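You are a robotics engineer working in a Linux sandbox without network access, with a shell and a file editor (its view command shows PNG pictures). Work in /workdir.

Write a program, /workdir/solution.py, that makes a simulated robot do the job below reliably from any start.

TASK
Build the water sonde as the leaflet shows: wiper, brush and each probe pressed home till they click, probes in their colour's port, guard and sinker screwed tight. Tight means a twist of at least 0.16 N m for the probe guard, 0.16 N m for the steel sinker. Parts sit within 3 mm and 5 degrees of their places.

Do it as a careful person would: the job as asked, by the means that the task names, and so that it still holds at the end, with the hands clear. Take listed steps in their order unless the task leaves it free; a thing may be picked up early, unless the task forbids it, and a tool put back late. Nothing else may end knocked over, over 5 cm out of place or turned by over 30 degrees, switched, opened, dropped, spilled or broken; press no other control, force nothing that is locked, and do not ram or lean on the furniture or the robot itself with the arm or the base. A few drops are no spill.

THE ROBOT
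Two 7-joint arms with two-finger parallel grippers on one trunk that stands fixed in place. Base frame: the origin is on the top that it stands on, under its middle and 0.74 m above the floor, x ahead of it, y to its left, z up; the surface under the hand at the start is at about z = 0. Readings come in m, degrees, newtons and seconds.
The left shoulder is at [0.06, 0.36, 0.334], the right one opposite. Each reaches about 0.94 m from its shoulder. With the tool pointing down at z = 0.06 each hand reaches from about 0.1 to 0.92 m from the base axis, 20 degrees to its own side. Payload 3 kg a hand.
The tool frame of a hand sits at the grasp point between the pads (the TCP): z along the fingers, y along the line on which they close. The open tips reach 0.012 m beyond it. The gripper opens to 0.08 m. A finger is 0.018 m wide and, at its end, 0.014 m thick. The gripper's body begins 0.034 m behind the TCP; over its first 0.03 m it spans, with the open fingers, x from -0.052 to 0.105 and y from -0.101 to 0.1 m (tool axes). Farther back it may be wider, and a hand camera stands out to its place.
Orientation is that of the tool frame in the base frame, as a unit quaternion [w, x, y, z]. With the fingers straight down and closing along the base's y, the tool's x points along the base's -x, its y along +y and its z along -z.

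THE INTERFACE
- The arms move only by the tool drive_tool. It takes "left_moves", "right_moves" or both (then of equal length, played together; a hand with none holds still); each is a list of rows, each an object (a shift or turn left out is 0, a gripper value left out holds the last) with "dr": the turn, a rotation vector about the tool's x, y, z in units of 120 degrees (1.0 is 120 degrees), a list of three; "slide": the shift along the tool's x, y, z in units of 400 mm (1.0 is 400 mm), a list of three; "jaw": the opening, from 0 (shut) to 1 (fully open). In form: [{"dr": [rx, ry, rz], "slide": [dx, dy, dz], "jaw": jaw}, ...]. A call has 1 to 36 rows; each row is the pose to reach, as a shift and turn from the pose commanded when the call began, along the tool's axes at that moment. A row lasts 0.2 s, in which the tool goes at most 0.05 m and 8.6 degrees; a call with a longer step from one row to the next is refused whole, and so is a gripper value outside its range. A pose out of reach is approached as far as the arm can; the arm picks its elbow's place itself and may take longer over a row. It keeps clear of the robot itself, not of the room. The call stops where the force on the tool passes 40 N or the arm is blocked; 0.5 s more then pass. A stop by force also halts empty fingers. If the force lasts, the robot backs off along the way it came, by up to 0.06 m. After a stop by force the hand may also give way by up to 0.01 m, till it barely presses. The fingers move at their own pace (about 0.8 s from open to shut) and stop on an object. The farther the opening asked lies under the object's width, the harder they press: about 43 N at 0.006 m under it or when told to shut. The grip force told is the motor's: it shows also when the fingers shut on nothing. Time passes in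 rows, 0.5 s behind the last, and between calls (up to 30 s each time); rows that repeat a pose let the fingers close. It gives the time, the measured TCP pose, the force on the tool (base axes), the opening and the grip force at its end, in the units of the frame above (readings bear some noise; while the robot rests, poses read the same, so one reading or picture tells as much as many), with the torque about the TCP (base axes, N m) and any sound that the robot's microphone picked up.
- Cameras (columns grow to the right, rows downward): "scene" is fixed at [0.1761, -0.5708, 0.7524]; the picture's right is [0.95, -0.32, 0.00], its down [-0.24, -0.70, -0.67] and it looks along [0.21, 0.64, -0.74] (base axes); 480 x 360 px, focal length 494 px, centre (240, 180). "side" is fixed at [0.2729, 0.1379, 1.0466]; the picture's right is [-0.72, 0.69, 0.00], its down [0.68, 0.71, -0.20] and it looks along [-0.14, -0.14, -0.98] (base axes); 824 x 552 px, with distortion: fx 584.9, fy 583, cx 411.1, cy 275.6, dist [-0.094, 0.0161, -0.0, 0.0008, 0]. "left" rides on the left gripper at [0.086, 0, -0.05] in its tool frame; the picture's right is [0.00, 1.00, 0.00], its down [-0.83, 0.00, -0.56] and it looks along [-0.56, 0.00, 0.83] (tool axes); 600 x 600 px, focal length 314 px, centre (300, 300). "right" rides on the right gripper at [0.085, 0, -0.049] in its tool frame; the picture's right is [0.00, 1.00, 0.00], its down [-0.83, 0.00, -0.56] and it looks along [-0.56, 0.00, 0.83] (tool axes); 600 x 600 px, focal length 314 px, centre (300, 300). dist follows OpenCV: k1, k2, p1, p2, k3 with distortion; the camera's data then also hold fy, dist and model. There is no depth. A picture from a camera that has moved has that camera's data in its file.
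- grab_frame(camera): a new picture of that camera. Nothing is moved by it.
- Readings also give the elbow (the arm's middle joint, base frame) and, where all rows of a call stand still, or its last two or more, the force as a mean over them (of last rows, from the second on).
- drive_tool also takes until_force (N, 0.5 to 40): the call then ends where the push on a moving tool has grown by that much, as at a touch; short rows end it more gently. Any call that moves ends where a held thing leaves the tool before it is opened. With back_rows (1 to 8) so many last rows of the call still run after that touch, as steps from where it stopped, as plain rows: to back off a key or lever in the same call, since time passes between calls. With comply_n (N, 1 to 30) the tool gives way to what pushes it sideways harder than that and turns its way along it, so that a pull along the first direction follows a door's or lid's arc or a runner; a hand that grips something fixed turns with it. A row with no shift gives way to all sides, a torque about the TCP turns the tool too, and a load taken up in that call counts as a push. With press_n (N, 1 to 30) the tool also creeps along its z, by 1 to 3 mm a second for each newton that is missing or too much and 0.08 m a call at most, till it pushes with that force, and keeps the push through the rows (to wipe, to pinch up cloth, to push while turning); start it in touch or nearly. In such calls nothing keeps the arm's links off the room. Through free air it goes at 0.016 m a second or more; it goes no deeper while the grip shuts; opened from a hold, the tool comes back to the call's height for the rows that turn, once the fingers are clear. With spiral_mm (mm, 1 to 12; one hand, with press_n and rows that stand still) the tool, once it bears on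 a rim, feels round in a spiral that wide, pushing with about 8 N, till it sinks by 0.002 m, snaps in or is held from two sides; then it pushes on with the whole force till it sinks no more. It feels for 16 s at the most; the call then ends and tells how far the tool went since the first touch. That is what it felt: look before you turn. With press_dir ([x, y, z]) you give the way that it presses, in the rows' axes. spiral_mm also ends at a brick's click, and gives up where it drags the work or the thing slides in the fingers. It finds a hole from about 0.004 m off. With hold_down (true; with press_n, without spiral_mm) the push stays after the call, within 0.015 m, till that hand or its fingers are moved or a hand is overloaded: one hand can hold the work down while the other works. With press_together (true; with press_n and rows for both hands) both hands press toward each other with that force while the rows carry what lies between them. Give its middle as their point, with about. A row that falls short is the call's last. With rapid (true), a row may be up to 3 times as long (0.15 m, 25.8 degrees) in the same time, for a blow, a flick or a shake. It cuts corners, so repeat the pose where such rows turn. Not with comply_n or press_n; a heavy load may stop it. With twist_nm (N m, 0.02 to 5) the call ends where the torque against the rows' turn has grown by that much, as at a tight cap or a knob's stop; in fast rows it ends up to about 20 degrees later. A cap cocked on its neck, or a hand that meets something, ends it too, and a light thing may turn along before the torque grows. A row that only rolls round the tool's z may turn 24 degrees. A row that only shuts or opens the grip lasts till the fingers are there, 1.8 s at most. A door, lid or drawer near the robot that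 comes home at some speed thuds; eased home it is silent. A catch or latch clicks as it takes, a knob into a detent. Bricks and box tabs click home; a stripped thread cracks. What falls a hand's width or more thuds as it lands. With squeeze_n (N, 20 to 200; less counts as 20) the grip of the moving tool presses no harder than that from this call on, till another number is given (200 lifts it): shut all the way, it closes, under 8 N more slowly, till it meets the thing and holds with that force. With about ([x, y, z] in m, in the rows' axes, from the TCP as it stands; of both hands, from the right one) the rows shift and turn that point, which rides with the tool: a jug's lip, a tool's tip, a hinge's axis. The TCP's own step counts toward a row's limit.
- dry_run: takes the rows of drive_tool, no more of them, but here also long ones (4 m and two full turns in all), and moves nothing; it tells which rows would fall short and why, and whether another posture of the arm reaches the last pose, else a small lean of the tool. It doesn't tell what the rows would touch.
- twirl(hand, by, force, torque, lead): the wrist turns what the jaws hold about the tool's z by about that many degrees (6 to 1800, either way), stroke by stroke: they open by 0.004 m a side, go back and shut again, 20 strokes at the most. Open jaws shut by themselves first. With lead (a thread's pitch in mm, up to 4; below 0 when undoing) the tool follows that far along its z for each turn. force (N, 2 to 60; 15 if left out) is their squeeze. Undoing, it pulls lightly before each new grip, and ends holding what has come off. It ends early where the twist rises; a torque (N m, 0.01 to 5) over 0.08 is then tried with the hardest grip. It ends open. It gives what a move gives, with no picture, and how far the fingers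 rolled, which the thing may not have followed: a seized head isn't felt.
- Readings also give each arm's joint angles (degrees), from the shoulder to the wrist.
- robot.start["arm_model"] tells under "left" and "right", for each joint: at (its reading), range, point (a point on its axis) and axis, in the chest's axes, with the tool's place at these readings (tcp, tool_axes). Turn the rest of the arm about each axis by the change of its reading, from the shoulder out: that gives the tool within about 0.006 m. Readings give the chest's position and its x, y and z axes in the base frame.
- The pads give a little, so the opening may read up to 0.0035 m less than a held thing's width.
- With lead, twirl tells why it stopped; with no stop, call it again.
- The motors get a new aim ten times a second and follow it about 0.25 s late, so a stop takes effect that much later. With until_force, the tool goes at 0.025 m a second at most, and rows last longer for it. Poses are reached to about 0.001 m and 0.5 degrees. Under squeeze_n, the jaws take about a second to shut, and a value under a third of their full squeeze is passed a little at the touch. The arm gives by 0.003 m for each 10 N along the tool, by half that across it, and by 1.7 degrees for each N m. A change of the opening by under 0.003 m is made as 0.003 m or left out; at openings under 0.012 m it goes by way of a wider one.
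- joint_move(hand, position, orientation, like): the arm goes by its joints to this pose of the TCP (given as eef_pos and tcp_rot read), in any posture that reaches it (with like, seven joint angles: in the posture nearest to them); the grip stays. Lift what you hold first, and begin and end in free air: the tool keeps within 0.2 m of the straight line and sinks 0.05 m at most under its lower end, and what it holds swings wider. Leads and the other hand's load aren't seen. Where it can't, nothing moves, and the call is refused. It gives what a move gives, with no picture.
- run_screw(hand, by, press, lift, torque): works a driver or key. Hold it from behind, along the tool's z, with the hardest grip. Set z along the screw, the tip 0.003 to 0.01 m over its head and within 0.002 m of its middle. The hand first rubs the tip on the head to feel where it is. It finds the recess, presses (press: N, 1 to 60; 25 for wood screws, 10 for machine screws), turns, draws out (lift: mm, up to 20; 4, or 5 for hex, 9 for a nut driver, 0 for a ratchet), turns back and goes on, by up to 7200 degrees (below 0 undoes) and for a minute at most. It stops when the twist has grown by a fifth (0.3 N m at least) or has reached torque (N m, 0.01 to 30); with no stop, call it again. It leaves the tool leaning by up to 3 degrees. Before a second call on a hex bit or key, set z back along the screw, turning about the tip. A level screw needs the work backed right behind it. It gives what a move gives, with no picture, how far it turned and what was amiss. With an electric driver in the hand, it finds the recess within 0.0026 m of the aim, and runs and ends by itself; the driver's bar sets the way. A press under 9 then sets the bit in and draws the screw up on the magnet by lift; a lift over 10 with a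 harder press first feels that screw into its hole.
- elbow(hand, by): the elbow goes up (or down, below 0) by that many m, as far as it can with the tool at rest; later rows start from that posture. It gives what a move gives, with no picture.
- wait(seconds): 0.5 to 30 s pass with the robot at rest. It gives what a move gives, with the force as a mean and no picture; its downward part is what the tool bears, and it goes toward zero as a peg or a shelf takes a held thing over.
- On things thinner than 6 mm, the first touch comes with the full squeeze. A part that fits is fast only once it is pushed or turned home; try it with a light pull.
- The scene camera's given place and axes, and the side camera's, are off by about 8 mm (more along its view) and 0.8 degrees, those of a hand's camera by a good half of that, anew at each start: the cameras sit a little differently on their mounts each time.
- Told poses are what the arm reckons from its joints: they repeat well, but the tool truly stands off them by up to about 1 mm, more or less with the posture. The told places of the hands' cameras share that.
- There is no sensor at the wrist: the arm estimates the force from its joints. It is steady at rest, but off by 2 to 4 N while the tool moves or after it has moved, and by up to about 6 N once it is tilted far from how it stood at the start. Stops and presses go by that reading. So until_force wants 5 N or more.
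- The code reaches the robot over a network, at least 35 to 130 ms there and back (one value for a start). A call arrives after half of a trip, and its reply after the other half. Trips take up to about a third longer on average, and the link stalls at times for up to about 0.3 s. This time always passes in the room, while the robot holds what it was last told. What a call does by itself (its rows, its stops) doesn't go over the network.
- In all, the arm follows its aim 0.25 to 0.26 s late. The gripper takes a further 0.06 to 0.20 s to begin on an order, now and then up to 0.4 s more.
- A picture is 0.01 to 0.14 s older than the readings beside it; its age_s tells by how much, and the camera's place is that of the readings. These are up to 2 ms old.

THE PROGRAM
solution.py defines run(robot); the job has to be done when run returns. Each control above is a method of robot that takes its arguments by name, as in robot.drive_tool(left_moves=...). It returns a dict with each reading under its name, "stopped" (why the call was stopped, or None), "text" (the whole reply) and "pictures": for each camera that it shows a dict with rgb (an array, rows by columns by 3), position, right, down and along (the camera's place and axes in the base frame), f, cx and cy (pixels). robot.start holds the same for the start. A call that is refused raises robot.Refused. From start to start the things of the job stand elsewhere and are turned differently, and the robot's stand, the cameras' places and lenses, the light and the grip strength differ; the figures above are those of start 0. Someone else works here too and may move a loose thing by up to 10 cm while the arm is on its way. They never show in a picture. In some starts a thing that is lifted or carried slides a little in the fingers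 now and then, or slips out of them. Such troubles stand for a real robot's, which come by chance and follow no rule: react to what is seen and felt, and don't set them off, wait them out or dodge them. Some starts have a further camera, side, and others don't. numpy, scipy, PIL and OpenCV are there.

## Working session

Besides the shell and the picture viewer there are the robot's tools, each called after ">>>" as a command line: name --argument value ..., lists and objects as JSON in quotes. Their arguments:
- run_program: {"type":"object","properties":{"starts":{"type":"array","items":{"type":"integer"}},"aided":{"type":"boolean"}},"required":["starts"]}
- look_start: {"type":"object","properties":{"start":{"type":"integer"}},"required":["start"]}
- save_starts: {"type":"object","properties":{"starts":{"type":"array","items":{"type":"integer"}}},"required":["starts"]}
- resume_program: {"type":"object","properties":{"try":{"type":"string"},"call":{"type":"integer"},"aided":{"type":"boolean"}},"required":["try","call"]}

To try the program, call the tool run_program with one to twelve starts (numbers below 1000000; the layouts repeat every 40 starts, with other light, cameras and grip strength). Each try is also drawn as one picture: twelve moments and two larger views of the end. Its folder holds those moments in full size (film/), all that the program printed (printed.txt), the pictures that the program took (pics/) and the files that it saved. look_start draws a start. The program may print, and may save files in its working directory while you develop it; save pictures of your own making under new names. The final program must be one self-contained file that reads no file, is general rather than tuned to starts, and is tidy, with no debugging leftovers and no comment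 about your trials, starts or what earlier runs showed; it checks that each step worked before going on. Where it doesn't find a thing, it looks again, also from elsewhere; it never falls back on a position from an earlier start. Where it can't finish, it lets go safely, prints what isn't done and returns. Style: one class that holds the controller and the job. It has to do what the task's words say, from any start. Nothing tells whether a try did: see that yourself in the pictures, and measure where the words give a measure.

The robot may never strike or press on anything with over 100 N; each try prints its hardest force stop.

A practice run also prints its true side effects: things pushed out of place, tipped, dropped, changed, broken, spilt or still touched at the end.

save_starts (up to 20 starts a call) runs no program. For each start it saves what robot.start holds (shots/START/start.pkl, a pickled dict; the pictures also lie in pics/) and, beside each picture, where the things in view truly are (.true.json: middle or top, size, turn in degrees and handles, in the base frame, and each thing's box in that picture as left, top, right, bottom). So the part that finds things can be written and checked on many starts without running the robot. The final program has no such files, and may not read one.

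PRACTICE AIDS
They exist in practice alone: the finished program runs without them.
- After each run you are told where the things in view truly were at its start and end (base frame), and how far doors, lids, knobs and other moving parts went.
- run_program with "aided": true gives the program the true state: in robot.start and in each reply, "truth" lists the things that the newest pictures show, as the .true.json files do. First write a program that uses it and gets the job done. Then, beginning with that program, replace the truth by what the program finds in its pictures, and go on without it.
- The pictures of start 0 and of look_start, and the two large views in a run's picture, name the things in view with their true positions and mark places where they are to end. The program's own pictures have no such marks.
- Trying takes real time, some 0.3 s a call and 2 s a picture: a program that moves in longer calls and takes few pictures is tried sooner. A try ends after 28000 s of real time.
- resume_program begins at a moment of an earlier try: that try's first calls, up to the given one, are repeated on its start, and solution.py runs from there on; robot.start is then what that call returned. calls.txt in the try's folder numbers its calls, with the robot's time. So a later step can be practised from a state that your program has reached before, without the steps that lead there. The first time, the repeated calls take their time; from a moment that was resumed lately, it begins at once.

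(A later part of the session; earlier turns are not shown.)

```bash
cd /workdir; cat src/head.py src/move.py
```

```text
"""Builds the water sonde: wiper, five probes, brush, guard and sinker, in the leaflet's order.

The hand cameras find every thing by matching a model of it, and calibrate themselves on the
sonde's port rings. Each part is looked at again just before it is taken and while it is held,
is seated by touch, and is checked by its click, its height or its twist.
Poses are 4x4 matrices in the base frame; lengths are in metres and angles in degrees.
"""

import itertools
from contextlib import suppress
from operator import itemgetter
from types import SimpleNamespace as Record

import cv2
import numpy as np
from numpy.linalg import inv, norm
from scipy.optimize import least_squares, linear_sum_assignment, minimize
from scipy.spatial.transform import Rotation, Slerp

X, Y, Z = range(3)
first = itemgetter(0)


def shift(x=0.0, y=0.0, z=0.0):
    pose = np.eye(4)
    pose[:3, 3] = x, y, z
    return pose


def turn(axis, degrees):
    """The rotation about X, Y or Z; an array of angles gives an array of rotations."""
    angle = np.radians(degrees)
    i, j = (axis + 1) % 3, (axis + 2) % 3
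    pose = np.zeros(np.shape(angle) + (4, 4)) + np.eye(4)
    pose[..., i, i] = pose[..., j, j] = np.cos(angle)
    pose[..., j, i], pose[..., i, j] = np.sin(angle), -np.sin(angle)
    return pose


def motion(vector):
    """The pose made of a shift and a rotation vector in radians."""
    pose = shift(*vector[:3])
    pose[:3, :3] = cv2.Rodrigues(np.array(vector[3:], float))[0]
    return pose


def spin_of(pose):
    return Rotation.from_matrix(pose[:3, :3]).as_rotvec(degrees=True)


def place(pose, points):
    return np.asarray(points) @ pose[:3, :3].T + pose[:3, 3]


def bearing(vector):
    return np.degrees(np.arctan2(vector[1], vector[0]))


def wrap(degrees, middle=0.0):
    return (degrees - middle + 180) % 360 - 180 + middle


def pointing(position, yaw, tilt=0.0):
    """A tool pose with the fingers down, tipped by tilt away from the hand's camera."""
    return shift(*position) @ turn(Z, yaw) @ turn(Y, 180 - tilt)


def apart(pose, other):
    """How far one pose is from another, as a length and an angle."""
    change = inv(pose) @ other
    return norm(change[:3, 3]), norm(spin_of(change))


def piece(bottom, top, radius, weight=0.0, half=None, at=(0, 0)):
    """An upright prism with rounded corners. Its weight tells how it looks: above 0 it shows
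    the thing's cue, below 0 it does not, 0 leaves that open, and None is never drawn."""
    half = np.array(half or (radius, radius))
    angles = np.radians(np.arange(7.5, 360, 15))
    around = np.c_[np.cos(angles), np.sin(angles)]
    rim = np.sign(around) * (half - radius) + radius * around + at
    corners = np.vstack([np.c_[rim, np.full(len(rim), z)] for z in (bottom, top)])
    return Record(bottom=bottom, top=top, radius=radius, half=half, at=at, weight=weight, corners=corners)


def box_skin(low, high, spacing=0.014):
    """Points spread over the faces of a box."""
    axes = map(np.linspace, low, high, (np.subtract(high, low) / spacing).astype(int) + 2)
    points = np.array(list(itertools.product(*axes)))
    return points[(np.isclose(points, low) | np.isclose(points, high)).any(axis=1)]


def finger_skin(outline):
    """Points spread over a stretch of a finger that has this outline in the tool's y and z."""
    edges = np.linspace(outline, np.roll(outline, 1, axis=0), 4, endpoint=False).reshape(-1, 2)
    return np.array([(x, y, z) for x in (-0.009, 0, 0.009) for y, z in edges])


def corners_of(pieces):
    return np.vstack([p.corners for p in pieces])


def resting(pieces, attitude):
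    """The pose of a thing that lies on the top in this attitude, with its middle over the origin."""
    middle, corners = place(attitude, (0, 0, pieces[-1].top / 2)), place(attitude, corners_of(pieces))
    return shift(*-middle[:2], -corners[:, Z].min()) @ attitude


def slant(tool):
    """How far a tool is from pointing straight down."""
    return np.degrees(np.arccos(np.clip(-tool[Z, Z], -1, 1)))


# The robot. The left arm is the mirror image of the right one; each forearm bulges to one side at the wrist.
SHOULDERS = {"left": np.array([0.06, 0.36, 0.334]), "right": np.array([0.06, -0.36, 0.334])}
MIRROR = {"left": np.array([-1, 1, -1, 1, -1, 1, -1]), "right": np.ones(7)}
UPPER_ARM, FOREARM, WRIST = np.array([[0.0825, 0, 0.316], [-0.0825, 0, 0.384], [-0.088, 0, 0.207]])
LIMITS = np.array([[-164, 164], [-99, 99], [-164, 164], [6, 174], [-164, 164], [-33, 179], [-209, 119]])
BULGE = {"left": -0.078, "right": 0.078}
PARKED = np.array([35, -40, -57, 115, -33, 88, 0])
STROKE = {"left": (95, -190), "right": (-190, 95)}
FULL_OPENING, HIGH = 0.08, 0.45
FINGER = [finger_skin([(0, 0.012), (0.015, 0.012), (0.015, -0.006), (0, -0.006)]),
          finger_skin([(0.008, -0.006), (0.016, -0.006), (0.027, -0.022), (0.013, -0.022)]),
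          finger_skin([(0.013, -0.022), (0.027, -0.022), (0.027, -0.036), (0.006, -0.036), (0.006, -0.029)])]
PALM = box_skin((-1, -0.101, -0.11), (1, 0.101, -0.034), (0.5, 0.01, 0.01))
PALM[:, X] *= 0.011 - 0.2 * PALM[:, Z]
PALM = np.vstack([PALM, box_skin((-0.053, -0.018, -0.096), (-0.032, 0.018, -0.049)),
                  box_skin((0.075, -0.022, -0.095), (0.106, 0.022, -0.046)),
                  box_skin((0.035, -0.01, -0.105), (0.07, 0.01, -0.075)),
                  box_skin((-0.036, -0.088, -0.15), (0.036, 0.088, -0.11), 0.03),
                  box_skin((-0.042, -0.042, -0.28), (0.042, 0.042, -0.15), 0.04)])
FIXTURES = [(shift(), [piece(0, 0.05, 0.048), piece(0.04, 0.1, 0.005, half=(0.07, 0.028)),
                       piece(0, 1.2, 0.01, half=(0.035, 0.025))])]
FIXTURES += [(shift(*shoulder[:2]), [piece(0, 0.42, 0.075), piece(0, 0.02, 0.02, half=(0.09, 0.095), at=(-0.06, 0))])
             for shoulder in SHOULDERS.values()]
BERTH = [piece(0, 0.42, 0.08), piece(0, 0.16, 0.095), piece(0, 0.04, 0.04, half=(0.11, 0.115), at=(-0.06, 0))]
KEEP_OUT = {hand: FIXTURES[:1] + [(shift(*shoulder[:2]), BERTH) for shoulder in SHOULDERS.values()]
            + [(shift(*SHOULDERS[idle][:2]) @ turn(Z, PARKED[0] * MIRROR[idle][0]),
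                [piece(0, 0.5, 0.085, half=(0.085, 0.155))])]
            for hand, idle in itertools.permutations(SHOULDERS)}

# The job. A part's origin is the middle of its foot, and z is up once it is built in.
HUES = {"red": (2, 0.3), "yellow": (42, 0.25), "green": (133, 0.12), "blue": (224, 0.3), "purple": (272, 0.12),
        "orange": (18, 0.35)}
COLOURS = ("red", "yellow", "green", "blue", "purple")
PLATE, COLLAR, HEAD, PORT_CIRCLE, RACK_FOOT, RACK_TOP, THREAD_TURNS = 0.006, 0.035, 0.105, 0.029, 0.010, 0.022, 3
RACK_CELLS = np.array([(x, y, RACK_FOOT) for x in (-0.05, 0, 0.05) for y in (-0.025, 0.025)])
UPRIGHT = np.eye(4)


def grip(height, width, spins=range(0, 360, 15), cost=0.0, aside=(0, 0), slack=0.016, rough=False, skew=0):
    """A place to hold a part, on its axis or aside of it, and the turns of the fingers that suit it.
    A rough grip only serves to move the part to a better place. With a skew, the fingers close at that angle
    to the square way, and so turn a lying part into line; from 90 on they take it by its two ends."""
    return Record(point=np.array([*aside, height]), width=width, opening=min(width + slack, FULL_OPENING),
                  spins=spins, cost=cost, rough=rough, skew=skew)


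def rod_grips(width, heights):
    """Rough grips, square and skewed, on a rod that lies close to other things."""
    return [grip(height, width, cost=2, rough=True) for height in heights] + [
        grip(height, width, (0, 180), 2 + abs(skew) / 15, slack=slack, rough=True, skew=skew)
        for height in heights for angle, slack in ((25, 0.02), (45, 0.035)) for skew in (angle, -angle)]


def part(cue, pieces, attitudes, grips, home, entry, lead=0.0, symmetry=0, stand=0.0):
    """attitudes: the ways it can lie, first on its side; home: height of its foot when built in; entry: how
    far above that it meets its seat; lead: its thread's pitch; symmetry: 0 if it is round."""
    rests = [shift(z=stand)] + [resting(pieces, attitude) for attitude in attitudes]
    return Record(cue=cue, pieces=pieces, rests=rests, grips=grips, home=home, entry=entry,
                  lead=lead, symmetry=symmetry)


PARTS = {"wiper": part(
    "edges", [piece(0, 0.012, 0.004), piece(0.012, 0.074, 0.0075, 1), piece(0.074, 0.084, 0.003, 0.01)],
    [turn(Y, 90)], [grip(0.062, 0.015), grip(0.070, 0.015, cost=1)] + rod_grips(0.015, (0.026, 0.043, 0.06)),
    0.093, 0.012, stand=RACK_FOOT)}
PARTS.update({f"{colour} probe": part(
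    colour, [piece(0, 0.012, 0.004, -1), piece(0.012, 0.020, 0.007, -1), piece(0.020, 0.064, 0.007, 1),
             piece(0.064, 0.071, 0.007, -1), piece(0.071, 0.074, 0.0055, -1)],
    [turn(Y, 90)], [grip(0.056, 0.014), grip(0.066, 0.014, cost=1)]
    + rod_grips(0.014, (0.024, 0.04, 0.058))
    + [grip(0.037, 0.074, (0, 180), 5 + 200 * abs(y), (0, y), rough=True, skew=skew)
       for y in (0, 0.006, -0.006, 0.009, -0.009) for skew in (90, -90)],
    0.093, 0.012, stand=RACK_FOOT)
    for colour in COLOURS})
RACKED = tuple(PARTS)
SLEEVES = {name: ((0.012, 0.0075), (0.074, 0.003)) if name == "wiper" else ((0.02, 0.007), (0.064, 0.007))
           for name in RACKED}
PARTS["brush"] = part(
    "orange", [piece(0, 0.006, 0.001, -1, (0.011, 0.004), (x, 0)) for x in (-0.022, 0.022)]
    + [piece(0.006, 0.015, 0.001, 1, (0.034, 0.006)), piece(0.001, 0.0155, 0.007, 1)],
    [turn(X, 90), turn(X, 180)],
    [grip(0.0145, 0.014, (0, 180)), grip(0.0145, 0.068, (90, 270), 2), grip(0.008, 0.068, (90, 270), 2, rough=True)]
    + [grip(height, 0.013, (0, 180), 3 + abs(skew) / 20, (x, 0), 0.016 + abs(skew) / 1100, True, skew)
       for height in (0.0145, 0.006) for x in (-0.022, 0, 0.022) for skew in (0, 25, -25, 45, -45, 60, -60)],
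    0.168, 0.009, symmetry=180)
BRISTLES = np.array([(side * x, 0, 0.002) for side in (1, -1) for x in (0.016, 0.021, 0.026)])
PARTS["guard"] = part(
    "dark", [piece(0, 0.020, 0.0425, 0.7), piece(0.020, 0.095, 0.0425, 0.25), piece(0.095, 0.101, 0.0425, 1),
             piece(0.101, 0.119, 0.016, 2), piece(0.119, 0.131, 0.004)],
    [turn(Y, 90), turn(Y, 143)],
    [grip(0.118, 0.0315)], 0.0955, 0.0095, lead=0.0015)
RIM_GRIPS = [grip(0.004, 0.004, (0, 180), 0, (0, y), 0.022, True) for y in (-0.04, 0.04)]
BAR = np.array([(0.04, y, z) for y in (-0.005, 0, 0.005) for z in np.linspace(0.025, 0.09, 12)])
PARTS["sinker"] = part(
    "edges", [piece(0, 0.02, 0.021, 1), piece(0, 0, 0.021, 1), piece(0.02, 0.02, 0.021, 1),
              piece(0.022, 0.022, 0.019, 1)],
    [turn(Y, 90), turn(Y, 180)],
    [grip(0.016, 0.042), grip(0.022, 0.042, cost=1.5), grip(0.007, 0.042, rough=True)]
    + [grip(0.011, 0.022, (0, 180), angle / 40 + 100 * abs(y), (-0.008, y), slack, True, skew)
       for y in (0, 0.009, -0.009) for angle, slack in ((90, 0.016), (115, 0.026)) for skew in (angle, -angle)],
    0.214, 0.0125, lead=0.00125)
DELIVERED = {"guard": 1, "brush": 0, "sinker": 0}

MODELS = dict(PARTS)
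MODELS.update({f"{colour} ring": Record(
    cue=colour, pieces=[piece(0, 0.0001, 0.008, 1), piece(0.0001, 0.0002, 0.005, -1)],
    rests=[shift(z=HEAD)], symmetry=0) for colour in COLOURS})
MODELS["sonde"] = Record(pieces=[piece(0, PLATE, 0.001, half=(0.06, 0.07)), piece(PLATE, COLLAR, 0.05),
                                 piece(PLATE, COLLAR, 0.002, None, (0.012, 0.018), (0.057, -0.007)),
                                 piece(COLLAR, HEAD, 0.039)])
MODELS["rack"] = Record(pieces=[piece(0, RACK_TOP, 0.001, half=(0.075, 0.05))])
MODELS["leaflet"] = Record(
    cue="cream", pieces=[piece(0, 0.305, 0.001, 1, (0.002, 0.21))], rests=[turn(Y, 30)], symmetry=360)
MODELS["easel"] = Record(pieces=[piece(0, 0.05 * k, 0.001, None, (0.195 - 0.029 * k, 0.21)) for k in range(1, 6)])
MODELS["next job"] = Record(pieces=[piece(0, 0.11, 0.001, None, (0.12, 0.35), (0.04, 0.76))] + [
    piece(0, 0.055 * k, 0.001, None, (0.228 - 0.03 * k, 0.3), (0.41, 0.82)) for k in range(1, 6)])

SURVEY = {"left": (0.22, 0.0), "right": (-0.5, -0.26, -0.02)}
SEARCH = np.array([(x, y, 0) for x in (0.2, 0.5) for y in (-0.95, -0.65, -0.3, 0, 0.3, 0.55)])
CALIBRATION = ((0, 0.25, 0.0), (80, 0.17, 0.01), (0, 0.17, -0.02), (-85, 0.24, 0.03), (-170, 0.18, 0.0))
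TAPS = [(0, 0)] + [(way * 0.001 * along, 0.0017 * across) for along, across in (
    (2, 0), (1, 1), (1, -1), (4, 0), (3, 1), (3, -1), (6, 0), (5, 1), (5, -1)) for way in (-1, 1)]
TILTS = [sign * tilt for tilt in (12, 25, 35, 45, 55, 67, 80, 92, 110, 130, 140, 152, 165) for sign in (1, -1)] + [0]
SKIM = 0.0015
TIGHT, PROOF_ANGLE = 0.16, 40
HOVER, ATTEMPTS, WORKSPACE, SEEN, EASY, WORST = 0.05, 10, 0.48, 0.2, 9, 18


class SondeBuilder:
    """Drives one arm at a time, with the other one parked, and builds the sonde with it."""

    def __init__(self, robot):
        self.robot, self.reply = robot, robot.start
        self.troubles = (RuntimeError, ValueError, cv2.error, robot.Refused)
        self.hand = self.held = None
        self.clicked, self.bumps, self.setbacks = False, 0, 0
        self.things, self.built, self.waiting, self.lost, self.lookalikes = {}, [], [], set(), []
        self.seats, self.ports, self.casts, self.failures, self.refused, self.cage_grips = {}, {}, {}, [], [], []
        self.rests = {name: [model.rests[DELIVERED.get(name, 0)]] for name, model in PARTS.items()}
        self.corrections = {hand: np.eye(4) for hand in SHOULDERS}
        self.mounts = {hand: inv(self.tool(hand)) @ self.told_camera(robot.start["pictures"][hand])
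                       for hand in SHOULDERS}

    def read(self, name, hand=None):
        return np.array(self.reply[f"{hand or self.hand}_{name}"])

    def tool(self, hand=None):
        pose = shift(*self.read("eef_pos", hand))
        pose[:3, :3] = Rotation.from_quat(np.roll(self.read("tcp_rot", hand), -1)).as_matrix()
        return pose

    # ---------------------------------------------------------------- the arm and its room

    @staticmethod
    def links(hand, joints):
        """The poses of the elbow, the wrist and the tool for one set of joint readings or many."""
        q = (joints * MIRROR[hand]).T
        elbow = shift(*SHOULDERS[hand]) @ turn(Z, q[0]) @ turn(Y, q[1]) @ turn(Z, q[2]) @ shift(*UPPER_ARM)
        wrist = elbow @ turn(Y, q[3]) @ shift(*FOREARM) @ turn(Z, q[4])
        return elbow, wrist, wrist @ turn(Y, q[5]) @ shift(*WRIST) @ turn(Z, q[6])

    @staticmethod
    def postures(hand, tool):
        """The joint readings that put the tool at this pose, for every few degrees of the last joint."""
        q7 = np.arange(*LIMITS[6], 3.0) * MIRROR[hand][6]
        wrist = tool @ turn(Z, -q7) @ shift(*-WRIST)
        reach = np.einsum("nji,nj->in", wrist[:, :3, :3], wrist[:, :3, 3] - SHOULDERS[hand])
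        upper, fore, found = norm(UPPER_ARM), norm(FOREARM), []
        with np.errstate(invalid="ignore"):
            bend = np.arccos((norm(reach, axis=0) ** 2 - upper ** 2 - fore ** 2) / (2 * upper * fore))
            q4 = np.degrees(bend) + bearing(UPPER_ARM[[Z, X]]) - bearing(FOREARM[[Z, X]])
            chord = (turn(Y, -q4)[:, :3, :3] @ UPPER_ARM + FOREARM).T
            swing = np.degrees(np.arccos(chord[Z] / np.hypot(reach[X], reach[Z])))
            for side, lean in itertools.product((1, -1), repeat=2):
                q6 = side * swing - bearing(reach[[Z, X]])
                q5 = bearing(chord) - bearing(np.einsum("nij,jn->in", turn(Y, q6)[:, :3, :3], reach))
                arm = wrist @ turn(Y, -q6) @ turn(Z, -q5) @ turn(Y, -q4)
                q2 = lean * np.degrees(np.arccos(arm[:, Z, Z]))
                q1, q3 = bearing(lean * arm[:, :2, Z].T), bearing((-lean * arm[:, Z, X], lean * arm[:, Z, Y]))
                found.append(np.column_stack([q1, q2, q3, q4, q5, q6, q7]))
            joints = wrap(np.vstack(found) * MIRROR[hand], LIMITS.mean(axis=1))
            return joints[((joints > LIMITS[:, 0] + 3) & (joints < LIMITS[:, 1] - 3)).all(axis=1)]

    def wrist_room(self, hand, joints, fixtures=()):
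        """How far the bulky wrist is from things and from the top, in each of these postures."""
        _, wrist, tool = self.links(hand, np.atleast_2d(joints))
        humps = np.vstack([wrist, wrist @ shift(y=BULGE[hand]), tool @ shift(z=-0.16), tool @ shift(z=-0.25)])[:, :3, 3]
        return np.minimum(self.distance(humps, fixtures=fixtures), humps[:, Z]).reshape(4, -1).min(axis=0) - 0.052

    def strain(self, hand, joints):
        """How awkward postures are: near limits, twisted, with a low elbow, or near things or the other arm."""
        margins = np.minimum(joints - LIMITS[:, 0], LIMITS[:, 1] - joints)
        elbow, wrist, _ = np.array(self.links(hand, joints))[..., :3, 3]
        gap = self.wrist_room(hand, joints, FIXTURES)
        room = self.distance(np.linspace(elbow, wrist, 5).reshape(-1, 3), fixtures=KEEP_OUT[hand])
        room = np.minimum(room.reshape(5, -1).min(axis=0), wrist[:, Z])
        berth = norm(np.maximum(wrist - SHOULDERS[hand] * (1, -1, 1), (-1, -1, 0)), axis=1)
        return ((np.maximum(20 - margins, 0) ** 2).sum(axis=1) / 100 + (np.maximum(0.09 - room, 0) / 0.015) ** 2
                + (joints[:, 0] / 150) ** 2 + (joints[:, 2] / 70) ** 2 + (joints[:, 4] / 80) ** 4
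                + (np.maximum(20 - joints[:, 5], 0) / 10) ** 2 + 3 * (0.66 - elbow[:, Z])
                + (np.maximum(0.255 - berth, 0) / 0.02) ** 2 + (np.maximum(0.025 - gap, 0) / 0.005) ** 2)

    def posture(self, hand, tool):
        """The easiest way to hold the tool at this pose, as (strain, joint readings).
        The arm picks its elbow's place itself, so the postures round that one must keep off things as well."""
        joints = self.postures(hand, tool)
        if not len(joints):
            return np.inf, None
        strains = self.strain(hand, joints)
        best = joints[strains.argmin()]
        gap = self.wrist_room(hand, joints[norm(joints - best, axis=1) < 45]).min()
        return strains.min() + (max(0.012 - gap, 0) / 0.005) ** 2, best

    def posture_near(self, tool, joints):
        found = self.postures(self.hand, tool)
        if not len(found):
            raise RuntimeError("a pose is out of reach")
        return found[norm(found - joints, axis=1).argmin()]

    @staticmethod
    def fingers(gap):
        return [(points + [0, gap / 2, 0]) * [1, side, 1] for points in FINGER for side in (1, -1)]

    def body(self, gap):
        """Points on the hand and on what it holds, in the tool's frame."""
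        load = [place(inv(self.held.pose), corners_of(PARTS[self.held.name].pieces))] if self.held else []
        return np.vstack([PALM] + self.fingers(gap) + load)

    @staticmethod
    def distance_to(solids, points):
        """For each point, the distance to the nearest of the (pose, pieces); 0.2 at most."""
        nearest = np.full(len(points), 0.2)
        for pose, pieces in solids:
            local = place(inv(pose), points)
            near = np.abs(local[:, :2]).max(axis=1) < 0.15 + max((p.half + np.abs(p.at)).max() for p in pieces)
            x, y, z = local[near].T
            for p in pieces:
                dx, dy = np.abs([x - p.at[X], y - p.at[Y]]) - p.half[:, None] + p.radius
                side = np.hypot(np.maximum(dx, 0), np.maximum(dy, 0)) - p.radius
                end = np.maximum(p.bottom - z, z - p.top)
                nearest[near] = np.minimum(nearest[near], np.hypot(np.maximum(side, 0), np.maximum(end, 0)))
        return nearest

    def distance(self, points, skip=(), fixtures=FIXTURES):
        things = [(pose, MODELS[name].pieces) for name, pose in self.things.items() if name not in skip]
        return self.distance_to(things + list(fixtures), points)

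    # ---------------------------------------------------------------- moving

    def moves(self, changes, opening=None):
        """The working hand's rows for changes that are each a shift and a rotation vector in the tool's axes."""
        rows = [{"slide": [float(v) / 0.4 for v in row[:3]], "dr": [float(v) / 120 for v in row[3:]]}
                for row in changes]
        if opening is not None:
            rows[0]["jaw"] = float(min(opening / FULL_OPENING, 1))
        return {f"{self.hand}_moves": rows}

    def drive(self, changes, opening=None, **options):
        """Plays rows and returns why the robot stopped, if it did."""
        self.reply = self.robot.drive_tool(**self.moves(changes, opening), **options)
        self.clicked |= any(sound in str(self.reply.get("heard")) for sound in ("snap", "click"))
        if self.held and opening is None and not self.holds(self.held.grip):
            raise RuntimeError("it slipped out of the fingers")
        return self.reply["stopped"]

    def holds(self, hold):
        gap = self.read("finger_gap")
        return gap > 0.001 and abs(gap - hold.width) < 0.0045

    def set_jaws(self, opening):
        self.drive(np.zeros((1, 6)), opening)

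    def change_to(self, pose):
        change = inv(self.tool()) @ pose
        return np.r_[change[:3, 3], spin_of(change)]

    def follow(self, *legs, opening=None):
        """Moves through free air along lists of poses, with a short rest at the end of each."""
        path, last = [], self.tool()
        for leg in legs:
            poses = np.array([last, *leg])
            steps = [max(np.divide(apart(a, b), (0.044, 7.5))) + 1e-6 for a, b in zip(poses, poses[1:])]
            marks = np.r_[0, np.cumsum(steps)]
            stops = np.linspace(0, marks[-1], int(marks[-1]) + 2)[1:]
            rows = np.tile(np.eye(4), (len(stops), 1, 1))
            rows[:, :3, :3] = Slerp(marks, Rotation.from_matrix(poses[:, :3, :3]))(stops).as_matrix()
            rows[:, :3, 3] = np.column_stack([np.interp(stops, marks, poses[:, axis, 3]) for axis in range(3)])
            path += [*rows] + [poses[-1]] * int(len(rows) > 1 and leg is not legs[-1])
            last = poses[-1]
        for start in range(0, len(path), 22):
            changes = [self.change_to(pose) for pose in path[start:start + 22]]
            if norm(changes[0][:3]) > 0.0495 or norm(changes[0][3:]) > 8.5:
                return False
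            stopped = self.drive(changes, opening)
            if stopped:
                self.bumps += 1
                raise RuntimeError(stopped)
        return max(np.divide(apart(self.tool(), last), (0.004, 2))) < 1

    def rise(self, height):
        if self.tool()[Z, 3] < height - 0.005:
            self.follow([shift(z=height - self.tool()[Z, 3]) @ self.tool()])

    def perch(self, tool):
        """The pose nearest to this one that is high above everything and well clear of the robot."""
        shoulder, wrist = SHOULDERS[self.hand][:2], place(tool, (0, 0, -0.15))[:2]
        span = norm(wrist - shoulder)
        x, y = shoulder + (wrist - shoulder) * np.clip(span, 0.36, 0.48) / span
        return shift(max(x, 0.25) - wrist[X], y - wrist[Y], HIGH - tool[Z, 3]) @ tool

    def swing(self, joints):
        """Moves by the joints, high above everything."""
        self.follow([shift(z=max(HIGH - 0.08 - self.tool()[Z, 3], 0)) @ self.tool(), self.perch(self.tool())])
        tool = self.links(self.hand, joints)[2]
        rotation = np.roll(Rotation.from_matrix(tool[:3, :3]).as_quat(), 1)
        self.reply = self.robot.joint_move(hand=self.hand, position=tool[:3, 3].tolist(),
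                                           orientation=rotation.tolist(), like=np.float64(joints).tolist())

    def relax(self):
        """Brings the elbow back up when it has drifted into an awkward posture."""
        now = self.read("joint angles")
        strain, joints = self.posture(self.hand, self.tool())
        if self.strain(self.hand, now[None])[0] > strain + 0.8:
            rise = np.diff(self.links(self.hand, np.array([now, joints]))[0][:, Z, 3])[0]
            if rise > 0.005:
                self.reply = self.robot.elbow(hand=self.hand, by=float(rise))

    def use(self, hand):
        """Makes this the working hand and parks the other one."""
        if hand != self.hand:
            self.hand = next(other for other in SHOULDERS if other != hand)
            self.swing(PARKED)
            self.hand = hand

    def route(self, target, joints, opening):
        """Poses from over the tool to over the target as the joints would go, but high enough to clear everything."""
        across = self.links(self.hand, np.linspace(self.read("joint angles"), joints, 24))[2]
        across[0], across[-1] = self.tool(), target
        body = self.body(max(self.read("finger_gap"), opening or 0, 0.03))
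        across[:, Z, 3] += [max(0.04 - place(pose, body)[:, Z].min(), 0) for pose in across]
        for height in np.arange(across[:, Z, 3].min(), 0.7, 0.02):
            across[:, Z, 3] = np.maximum(across[:, Z, 3], height)
            points = np.vstack([place(pose, body) for pose in across])
            if min(points[:, Z].min() - 0.02, self.distance(points, fixtures=()).min()) > 0.016:
                break
        return across

    def can_follow(self, poses):
        changes = np.array([self.change_to(pose) for pose in poses])
        for last, spin in zip(changes[:, 3:], changes[1:, 3:]):
            if norm(spin - last) > 180:
                spin -= 360 * spin / norm(spin)
        return "fall short" not in self.robot.dry_run(**self.moves(changes))["text"]

    def travel(self, target, opening=None, depth=0.0):
        """Goes over everything to the target, in a posture from which the tool can sink by depth.
        The fingers take their new opening once they are up and clear."""
        lowest = shift(z=-depth) @ target
        joints = self.posture(self.hand, lowest)[1]
        if joints is not None:
            self.relax()
            twisted = np.abs(joints - self.read("joint angles"))[[2, 4]].max() > 50
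            for by_joints in (twisted, not twisted):
                with suppress(self.robot.Refused):
                    if by_joints:
                        self.swing(self.posture_near(self.perch(target), joints))
                    way = self.route(target, self.posture_near(target, joints), opening)
                    if not self.can_follow([*way, target, lowest]):
                        continue
                    self.rise(way[0, Z, 3])
                    if self.follow(way[1:], [target], opening=opening):
                        if self.wrist_room(self.hand, self.posture_near(lowest, self.read("joint angles"))) > 0.008:
                            return
        self.failures.append((self.hand, lowest))
        raise RuntimeError("a pose is out of reach")

    def reach(self, target, force=7):
        """Moves slowly straight to the target or until something is touched, and tells whether it was."""
        change = self.change_to(target)
        count = min(int(max(norm(change[:3]) / 0.004, norm(change[3:]) / 4)) + 1, 36)
        touched = self.drive(np.linspace(0, change, count + 1)[1:], until_force=force)
        if "out of reach" in self.reply["text"]:
            raise RuntimeError("a pose is out of reach")
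        return bool(touched)

    def lower(self, depth, force=7):
        return self.reach(shift(z=-depth) @ self.tool(), force)

    def press(self, force, rows, **options):
        """Pushes down with this force. The arm gives outward under a load, so it aims a little inward."""
        inward = (SHOULDERS[self.hand] - self.tool()[:3, 3])[:2]
        way = np.r_[0.13 * inward / norm(inward), -1] @ self.tool()[:3, :3]
        self.drive(np.zeros((rows, 6)), press_n=force, press_dir=(way / norm(way)).tolist(), **options)

    def roll(self, degrees, lead=0.0):
        """Turns the tool about its z. Along a thread it follows the lead and ends where the twist rises.
        Returns how far it went and whether it was stopped."""
        rows = np.linspace(0, [0, 0, lead * degrees / 360, 0, 0, degrees], int(abs(degrees) / 23) + 2)[1:]
        before = self.tool()
        stopped = self.drive(rows, twist_nm=2.5 * TIGHT) if lead else self.drive(rows)
        return wrap(bearing((inv(before) @ self.tool())[:2, X]), degrees / 2), stopped
```

```bash
cd /workdir; cat src/see.py
```

```text
    # ---------------------------------------------------------------- seeing

    def look(self):
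        """Takes a picture with the working hand's camera."""
        picture = self.robot.grab_frame(camera=self.hand)["pictures"][self.hand]
        return self.make_view(picture, self.hand, self.tool(), self.read("finger_gap"))

    @staticmethod
    def told_camera(picture):
        pose = shift(*picture["position"])
        axes = np.column_stack([picture["right"], picture["down"], picture["along"]])
        pose[:3, :3] = Rotation.from_matrix(axes).as_matrix()
        return pose

    def make_view(self, picture, hand, tool, gap):
        """A picture without colour cast, with the fingers masked and the table's brightness mapped."""
        view = Record(hand=hand, tool=tool, f=picture["f"], centre=np.array([picture["cx"], picture["cy"]]) - 0.5,
                      cues={})
        rgb = cv2.GaussianBlur(picture["rgb"].astype(np.float32), (0, 0), 0.7) + 2
        hidden = np.zeros(rgb.shape[:2], np.uint8)
        palm = np.array([(x, y, -0.0325) for x in (-0.032, 0.032) for y in (-0.101, 0.101)])
        for points in self.fingers(gap) + [palm]:
            outline = self.project(view, place(view.tool, points))
            cv2.fillConvexPoly(hidden, cv2.convexHull(outline.round().astype(np.int32)), 1)
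        margin = 5 if hand in self.seats else 25
        view.clear = cv2.dilate(hidden, np.ones((margin, margin), np.uint8)) == 0

        grey = rgb.mean(axis=2)
        plain = view.clear & (np.abs(grey - cv2.blur(grey, (9, 9))) < 0.04 * grey)
        plain &= (grey > 0.6 * np.median(grey[plain])) & (rgb.max(axis=2) < 250)
        cast = self.casts.setdefault(hand, np.median(rgb[plain] / grey[plain, None], axis=0))
        view.rgb = rgb / cast
        view.grey = view.rgb.mean(axis=2)
        share = plain.astype(np.float32)
        view.light = ((cv2.blur(share * view.grey, (151, 151)) + 0.02 * np.median(view.grey[plain]))
                      / (cv2.blur(share, (151, 151)) + 0.02))
        return view

    def camera(self, view):
        """The camera's pose is reckoned from the tool's, so that the arm's own errors cancel when it reaches."""
        return view.tool @ self.mounts[view.hand] @ self.corrections[view.hand]

    def project(self, view, points):
        local = place(inv(self.camera(view)), points)
        return local[..., :2] / np.maximum(local[..., 2:], 0.005) * view.f + view.centre

    @staticmethod
    def sample(image, pixels):
        return cv2.remap(image, pixels.astype(np.float32), None, cv2.INTER_LINEAR)

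    @staticmethod
    def cue(view, name):
        """Where the view shows a colour: 1 for yes, -1 for no and 0 behind the fingers.
        The cue 'edges' is the gradient of the log brightness instead."""
        if name not in view.cues:
            red, green, blue = cv2.split(view.rgb)
            if name == "edges":
                level = cv2.GaussianBlur(np.log(view.grey + 0.1 * view.light), (0, 0), 0.8)
                view.cues[name] = np.dstack(np.gradient(level)[::-1]) * view.clear[..., None]
                return view.cues[name]
            if name == "dark":
                value = (0.45 - view.grey / view.light) / 0.12
            elif name == "cream":
                warmth = cv2.blur((red - blue) / (red + blue), (3, 3))
                value = np.minimum((warmth - 0.022) / 0.012, (view.grey / view.light - 0.6) / 0.1)
                value = cv2.morphologyEx(value, cv2.MORPH_CLOSE, np.ones((5, 5), np.uint8))
            else:
                hue, saturation = HUES[name]
                chroma = (red - (green + blue) / 2 + 0.866j * (green - blue)) * np.exp(-1j * np.radians(hue))
                strength = (chroma.real - 2 * np.abs(chroma.imag)).astype(np.float32)
                peak = cv2.dilate(strength, np.ones((5, 5), np.uint8))
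                value = 4 * strength / np.maximum(peak, saturation * view.grey + 0.06 * view.light) - 2
            view.cues[name] = (np.clip(value, -1, 1) * view.clear).astype(np.float32)
        return view.cues[name]

    def outlines(self, view, model, pose, above=-1.0):
        """The pieces of a model that reach above a height, as (weight, polygon in the picture), from far to near.
        A flat piece is a face, which shows from its own end only."""
        height = place(inv(pose), self.camera(view)[:3, 3])[Z]
        drawn = [p for p in model.pieces
                 if p.weight is not None and (p.top > p.bottom or (height > p.top) == (p.top > 0))]
        drawn.sort(key=lambda p: -abs(height - (p.bottom + p.top) / 2))
        corners = place(pose, np.reshape([p.corners for p in drawn], (len(drawn), 48, 3)))
        return [(p.weight, cv2.convexHull(pixels)[:, 0]) for p, pixels, top in
                zip(drawn, self.project(view, corners).astype(np.float32), corners[..., Z].max(axis=1)) if top > above]

    def edge_fit(self, view, outline):
        """How well the view's edges run along an outline, from -1 to 1."""
        loop = np.vstack([outline, outline[:1]])
        along = np.r_[0, np.cumsum(norm(np.diff(loop, axis=0), axis=1))]
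        stops = np.linspace(0, along[-1], 48, endpoint=False)
        points = np.column_stack([np.interp(stops, along, side) for side in loop.T])
        tangent = np.roll(points, -1, axis=0) - np.roll(points, 1, axis=0)
        tangent /= norm(tangent, axis=1, keepdims=True) + 1e-9
        slope = self.sample(self.cue(view, "edges"), points[None])[0]
        across = np.abs(slope[:, 0] * tangent[:, 1] - slope[:, 1] * tangent[:, 0])
        lengthwise = np.abs((slope * tangent).sum(axis=1))
        return np.mean((across - lengthwise) / (across + lengthwise + 0.03))

    def edge_matcher(self, view, model):
        """A function that rates how well the view's edges run along the model's outlines at a pose.
        A thin outline counts less, since a face that is seen edge-on fits any straight edge."""
        def match(pose):
            outlines = [outline for weight, outline in self.outlines(view, model, pose) if weight > 0]
            fullness = [cv2.contourArea(outline) / (cv2.arcLength(outline, True) + 1) ** 2 for outline in outlines]
            return np.average([self.edge_fit(view, outline) for outline in outlines],
                              weights=np.clip(fullness, 0.001, 0.04) ** 2)

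        return match

    @staticmethod
    def cue_of(name, pose):
        """What a thing is known by. The wiper stands in the dark rack, but may lie on the light top."""
        return "dark" if name == "wiper" and pose[Z, Z] < 0.9 else MODELS[name].cue

    def area_matcher(self, view, name, pose, reach):
        """A function that rates how well the model covers its colour at poses within reach of this one.
        A dark thing is also rated by the sharpness of its silhouette, which its shadow lacks."""
        model, eye, middle = MODELS[name], self.camera(view)[:3, 3], self.middle(name, pose)
        pixels = np.vstack([outline for _, outline in self.outlines(view, model, pose)]).clip(-100, 700)
        band = 2 + 0.08 * np.ptp(pixels, axis=0).min()
        border = band + reach * view.f / norm(middle - eye)
        corner = pixels.min(axis=0) - border
        extent = pixels.max(axis=0) + border - corner
        scale = min(4, 220 / extent.max())
        size = tuple(int(side) + 1 for side in extent * scale)

        def polygon(outline):
            return np.round((outline - corner) * scale * 16).astype(np.int32)

        def cut_out(cue):
            window = cv2.warpAffine(self.cue(view, cue), np.c_[scale * np.eye(2), -scale * corner], size)
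            for other, where in self.things.items():
                if other != name and norm((self.middle(other) - eye)[:2]) < norm((middle - eye)[:2]):
                    for _, outline in self.outlines(view, MODELS[other], where, middle[Z] + 0.002):
                        cv2.fillConvexPoly(window, polygon(outline), 0, shift=4)
            return window

        colour, outflow = cut_out(self.cue_of(name, pose)), None
        shown = np.maximum(colour, 0)
        if self.cue_of(name, pose) == "dark":
            slopes = cut_out("edges")
            slopes /= norm(slopes, axis=2, keepdims=True) + 0.06
            outflow = np.gradient(slopes[..., 0], axis=1) + np.gradient(slopes[..., 1], axis=0)

        def match(moved):
            canvas = np.zeros(colour.shape, np.float32)
            polygons = [(weight, polygon(outline)) for weight, outline in self.outlines(view, model, moved)]
            cv2.polylines(canvas, [points for _, points in polygons], True, -1, int(2 * band * scale) + 1, shift=4)
            for weight, points in polygons:
                cv2.fillConvexPoly(canvas, points, weight, shift=4)
            inside, outside = np.maximum(canvas, 0), np.maximum(-canvas, 0)
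            inside, outside = inside / (inside.sum() + 1), outside / (outside.sum() + 1)
            area = min(np.vdot(inside - outside, colour) / 2, 4 * np.vdot(inside, shown))
            if outflow is None:
                return area
            girth = cv2.arcLength(cv2.convexHull(np.vstack([points for _, points in polygons])), True) / 16
            return 0.3 * area + 0.7 * outflow[canvas >= 0.1].sum() / girth

        return match

    def rater(self, name, pose, views, reach):
        """A function that rates from 0 to 1 how well poses near this one fit the views that show it."""
        model, matchers, shown = MODELS[name], [], 0
        corners = place(pose, [p.corners for p in model.pieces if p.weight and p.weight > 0])
        for view in views:
            share = self.sample(view.clear.astype(np.float32), self.project(view, corners)).mean()
            if share > 0.1:
                shown += share
                matchers.append(self.edge_matcher(view, model) if self.cue_of(name, pose) == "edges"
                                else self.area_matcher(view, name, pose, reach))
        return lambda moved: sum(match(moved) for match in matchers) / max(shown, min(len(views), 1.5))

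    def middle(self, name, pose=None):
        return place(self.things[name] if pose is None else pose, (0, 0, MODELS[name].pieces[-1].top / 2))

    def rate(self, name, pose, views):
        return self.rater(name, pose, views, 0)(pose)

    def fit(self, name, pose, views, reach, pivot=None, freedoms=None, stiffness=0.0):
        """Refines a pose against the views and returns (rating, pose). The pose moves by the listed
        freedoms (three shifts, three turns) of the pivot frame; by default it slides on the table."""
        model = MODELS[name]
        corners = corners_of(model.pieces)
        if pivot is None:
            pivot = shift(*place(pose, corners).mean(axis=0))
            freedoms = [0, 1] if abs(pose[Z, Z]) > 0.99 and not model.symmetry else [0, 1, 5]
        units = np.where(np.array(freedoms) < 3, 1, 2 / np.ptp(corners, axis=0).max())
        rate, local = self.rater(name, pose, views, 2 * reach), inv(pivot) @ pose

        def moved(values):
            vector = np.zeros(6)
            vector[freedoms] = values * units
            return pivot @ motion(vector) @ local

        def loss(values):
            return stiffness * (values @ values) - rate(moved(values))

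        count = len(freedoms)
        steps = np.linspace(-reach, reach, 9 if model.cue == "edges" else 3)
        values = min((np.r_[a, b, np.zeros(count - 2)] for a in steps for b in steps), key=loss)
        for size in (steps[1] - steps[0]) * np.array([0.5, 0.15]):
            simplex = values + np.vstack([np.zeros(count), size * np.eye(count)])
            result = minimize(loss, values, method="Nelder-Mead", options=dict(
                initial_simplex=simplex, xatol=size / 20, fatol=1, maxfev=50 * count))
            values = result.x
        return -result.fun, moved(values)

    @staticmethod
    def grid(centre, radius, step, height):
        offsets = np.arange(-radius, radius + step / 2, step)
        x, y = np.meshgrid(centre[X] + offsets, centre[Y] + offsets)
        return np.dstack([x, y, np.full_like(x, height)])

    @staticmethod
    def peaks(evidence, points, spacing, count):
        """The grid points of the highest local maxima."""
        kernel = np.ones((2 * int(spacing) + 3,) * 2, np.uint8)
        tops = (evidence >= cv2.dilate(evidence, kernel)) & (evidence > np.median(evidence) + 1e-3)
        return points[tops][np.argsort(-evidence[tops])[:count]]

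    def roundness(self, view, points, radius):
        """How well the view shows a circle round each point of a level grid; the radius is in grid steps."""
        level = self.sample(np.log(view.grey + 0.1 * view.light), self.project(view, points))
        slope, total = np.nan_to_num(np.dstack(np.gradient(level)[::-1])), 0
        for angle in np.radians(np.arange(0, 360, 20)):
            ray = np.array([np.cos(angle), np.sin(angle)], np.float32)
            across, lengthwise = np.abs(slope @ ray), np.abs(slope @ (ray[::-1] * np.float32([-1, 1])))
            total += cv2.warpAffine((across - lengthwise) / (across + lengthwise + 0.03),
                                    np.c_[np.eye(2), -ray * radius], level.shape)
        return total

    def seeds(self, name, rest, views, centre, radius):
        """The centre, and places near it where the views agree that such a thing might lie."""
        cue, pieces = self.cue_of(name, rest), [p for p in MODELS[name].pieces if p.weight and p.weight > 0]
        corners = place(rest, corners_of(pieces))
        size, circular = np.sort(np.ptp(corners, axis=0))[1], cue == "edges" and abs(rest[Z, Z]) > 0.9
        step, height = (0.0015, corners[:, Z].max()) if circular else (max(0.002, size / 20), corners[:, Z].mean())
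        points = self.grid(centre, radius, step, height)
        if corners[:, Z].max() < 0.02:
            points[..., Z] += self.ground(points.reshape(-1, 3)).reshape(points.shape[:2])
        if circular:
            face = pieces[-1 if rest[Z, Z] > 0 else 0]
            evidence = sum(self.roundness(view, points, face.radius / step) for view in views)
        else:
            maps = [self.cue(view, cue) for view in views]
            if cue == "edges":
                maps = [np.tanh(20 * norm(slopes, axis=2)) for slopes in maps]
            evidence = np.mean([np.maximum(self.sample(image, self.project(view, points)), 0)
                                for view, image in zip(views, maps)], axis=0) ** 2
        evidence[norm(points[..., :2] - centre[:2], axis=2) > radius] = 0
        evidence[evidence > 0] *= self.is_free(name, points[evidence > 0])
        if not circular:
            evidence = cv2.GaussianBlur(evidence, (0, 0), size / step / 3)
        seeds = [*self.peaks(evidence, points, size / step / 2, 6), points[len(points) // 2, len(points) // 2]]
        return [shift(*seed - (0, 0, height)) for seed in seeds]

    def ground(self, points):
        """The height of the top, the rack or the sonde under each point."""
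        return np.max([level * (self.distance(points * (1, 1, 0) + (0, 0, level - 0.001), PARTS, ()) <= 0)
                       for level in (PLATE, RACK_TOP, COLLAR, HEAD)], axis=0)

    def is_free(self, name, points, hollow=()):
        """Which points are where a thing of this name can be: not inside another or a mere lookalike,
        and among the robot's grey parts only if it is known by more than its edges."""
        behind = 0.03 if MODELS[name].cue == "edges" else -0.1
        room = self.distance(points, (name, "rack", *hollow), FIXTURES + self.lookalikes)
        return (room > 0) & (points[:, X] > behind) | name.endswith("ring")

    def plausible(self, name, pose):
        """From 1 for a pose in the open down to 0 for one that is sunk into the top or other things.
        The easel is open at its sides."""
        corners = place(pose, corners_of(MODELS[name].pieces))
        core = 0.8 * corners + 0.2 * corners.mean(axis=0)
        return np.mean(self.is_free(name, core, ["easel"]) & (core[:, Z] > -0.001)) ** 4

    def ends(self, name, pose, views):
        """For a lying thing, the best place along its axis as it is, and the best one end for end."""
        length = MODELS[name].pieces[-1].top
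        rate = self.rater(name, pose, views, length / 2)
        return [max((pose @ shift(z=along) @ way for along in np.linspace(-0.35, 0.35, 29) * length), key=rate)
                for way in (UPRIGHT, shift(z=length) @ turn(X, 180))]

    def find(self, name, views, centre, radius, rests=None):
        """The best (rating, pose) for a thing that rests within radius of the centre."""
        model, found = MODELS[name], [(0.0, None)]
        size = np.sort(np.ptp(corners_of(model.pieces), axis=0))
        reach = min(size[1] / 3, 0.012)
        for rest in rests or model.rests:
            yaws = range(0, model.symmetry if abs(rest[Z, Z]) > 0.99 else 360, 20) or [0]
            count = 3 if size[1] > 0.05 else 7 if self.cue_of(name, rest) == "edges" and len(yaws) > 1 else 1
            steps = (np.arange(count) - count // 2) * size[1] / (2 * count - 1)
            guesses = []
            for seed in self.seeds(name, rest, views, np.asarray(centre), radius):
                rate = self.rater(name, seed @ rest, views, size[2] / 2)
                for yaw in yaws:
                    poses = [shift(x, y) @ seed @ turn(Z, yaw) @ rest for x in steps for y in steps]
                    rating, pose = max(((rate(pose), pose) for pose in poses), key=first)
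                    guesses.append((rating * self.plausible(name, pose) ** 0.25, pose))
            fits = [self.fit(name, guess, views, reach) for _, guess in sorted(guesses, key=first)[-5:]]
            if fits and abs(rest[Z, Z]) < 0.9:
                ends = self.ends(name, max(fits, key=first)[1], views)
                fits += [self.fit(name, guess, views, reach / 3) for guess in ends]
            found += [(rating * self.plausible(name, pose), pose) for rating, pose in fits]
        return max(found, key=first)

    def marks(self, name, pose, views):
        """How well the views show what tells a part's ends apart: bristles, a hole, or its small pieces."""
        if name == "brush":
            return 0.15 * np.mean([self.sample(np.maximum(self.cue(view, "dark"), self.cue(view, "orange").clip(max=0)),
                                               self.project(view, place(pose, [BRISTLES]))) for view in views])
        if name == "sinker":
            hole = place(pose, self.grid((0, 0), 0.004, 0.002, 0))
            return 0.3 * sum(self.sample(self.cue(view, "dark"), self.project(view, hole)).max() for view in views
                             if place(inv(pose), self.camera(view)[:3, 3])[Z] < -0.05) / len(views)
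        return np.mean([self.edge_fit(view, outline) for view in views
                        for weight, outline in self.outlines(view, PARTS[name], pose) if weight < 0.1])

    def rod_ends(self, name, view, pose):
        """For the two ends of a held rod's sleeve: the height, and how far along the pose's x it shows, or None."""
        image = -1.7 * np.log(view.grey / view.light + 0.05) if name == "wiper" else self.cue(view, PARTS[name].cue)
        shifts, steps = np.arange(-0.014, 0.014, 0.00025), np.linspace(-0.002, 0.002, 8)
        front = np.sign(place(inv(pose), self.camera(view)[:3, 3])[X])
        for inward, (height, radius) in zip((1, -1), SLEEVES[name]):
            points = np.stack(np.broadcast_arrays(shifts[:, None] + front * radius, 0, height + steps), axis=-1)
            contrast = self.sample(image, self.project(view, place(pose, points))) @ np.sign(inward * steps) / 8
            yield height, shifts[contrast.argmax()] if contrast.max() > 0.6 else None

    def cage_roll(self, pose, views):
        """The angle about the guard's axis at which its first bar lies: there the six bars look darkest."""
        bars = np.array([place(frame, BAR) for frame in pose @ turn(Z, np.arange(360))])
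        brightness = sum(self.sample(view.grey / view.light, self.project(view, bars)).mean(axis=1) for view in views)
        return brightness.reshape(6, 60).sum(axis=0).argmin()

    def find_fallen(self, name, views, guess):
        """The best (rating, pose) for a part near a guessed pose that may lie or lean in any way.
        A pose that the fingers or the part's seat have not borne out before is less likely."""
        model = PARTS[name]
        half = shift(z=model.pieces[-1].top / 2)

        def refit(pose, reach):
            rating, pose = self.fit(name, pose, views, reach, pose @ half, list(range(6 if model.symmetry else 5)))
            corners = place(pose, corners_of(model.pieces))
            supported = min(corners[:, Z].min(), self.distance(corners, (name,)).min()) < 0.006
            return rating * self.plausible(name, pose) * supported, pose

        rested = [self.find(name, views, self.middle(name, guess), 0.04, [rest]) for rest in model.rests]
        rested = [fit for fit in rested + [self.fit(name, guess, views, 0.005)] if fit[0] > 0]
        if not rested:
            return 0.0, None
        best = max((refit(pose, 0.01) for _, pose in rested), key=first)[1]
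        leaning = [refit(pose, 0.003) for pose in self.ends(name, best, views)]
        fits = [(rating + 0.04, pose) for rating, pose in rested] + leaning
        scores = [rating + self.marks(name, pose, views) - 0.12 * sum(
            old[:3, Z] @ pose[:3, Z] > 0.7 and apart(old, pose)[0] < radius for old, radius in self.refused)
            for rating, pose in fits]
        return fits[np.argmax(scores)]
```

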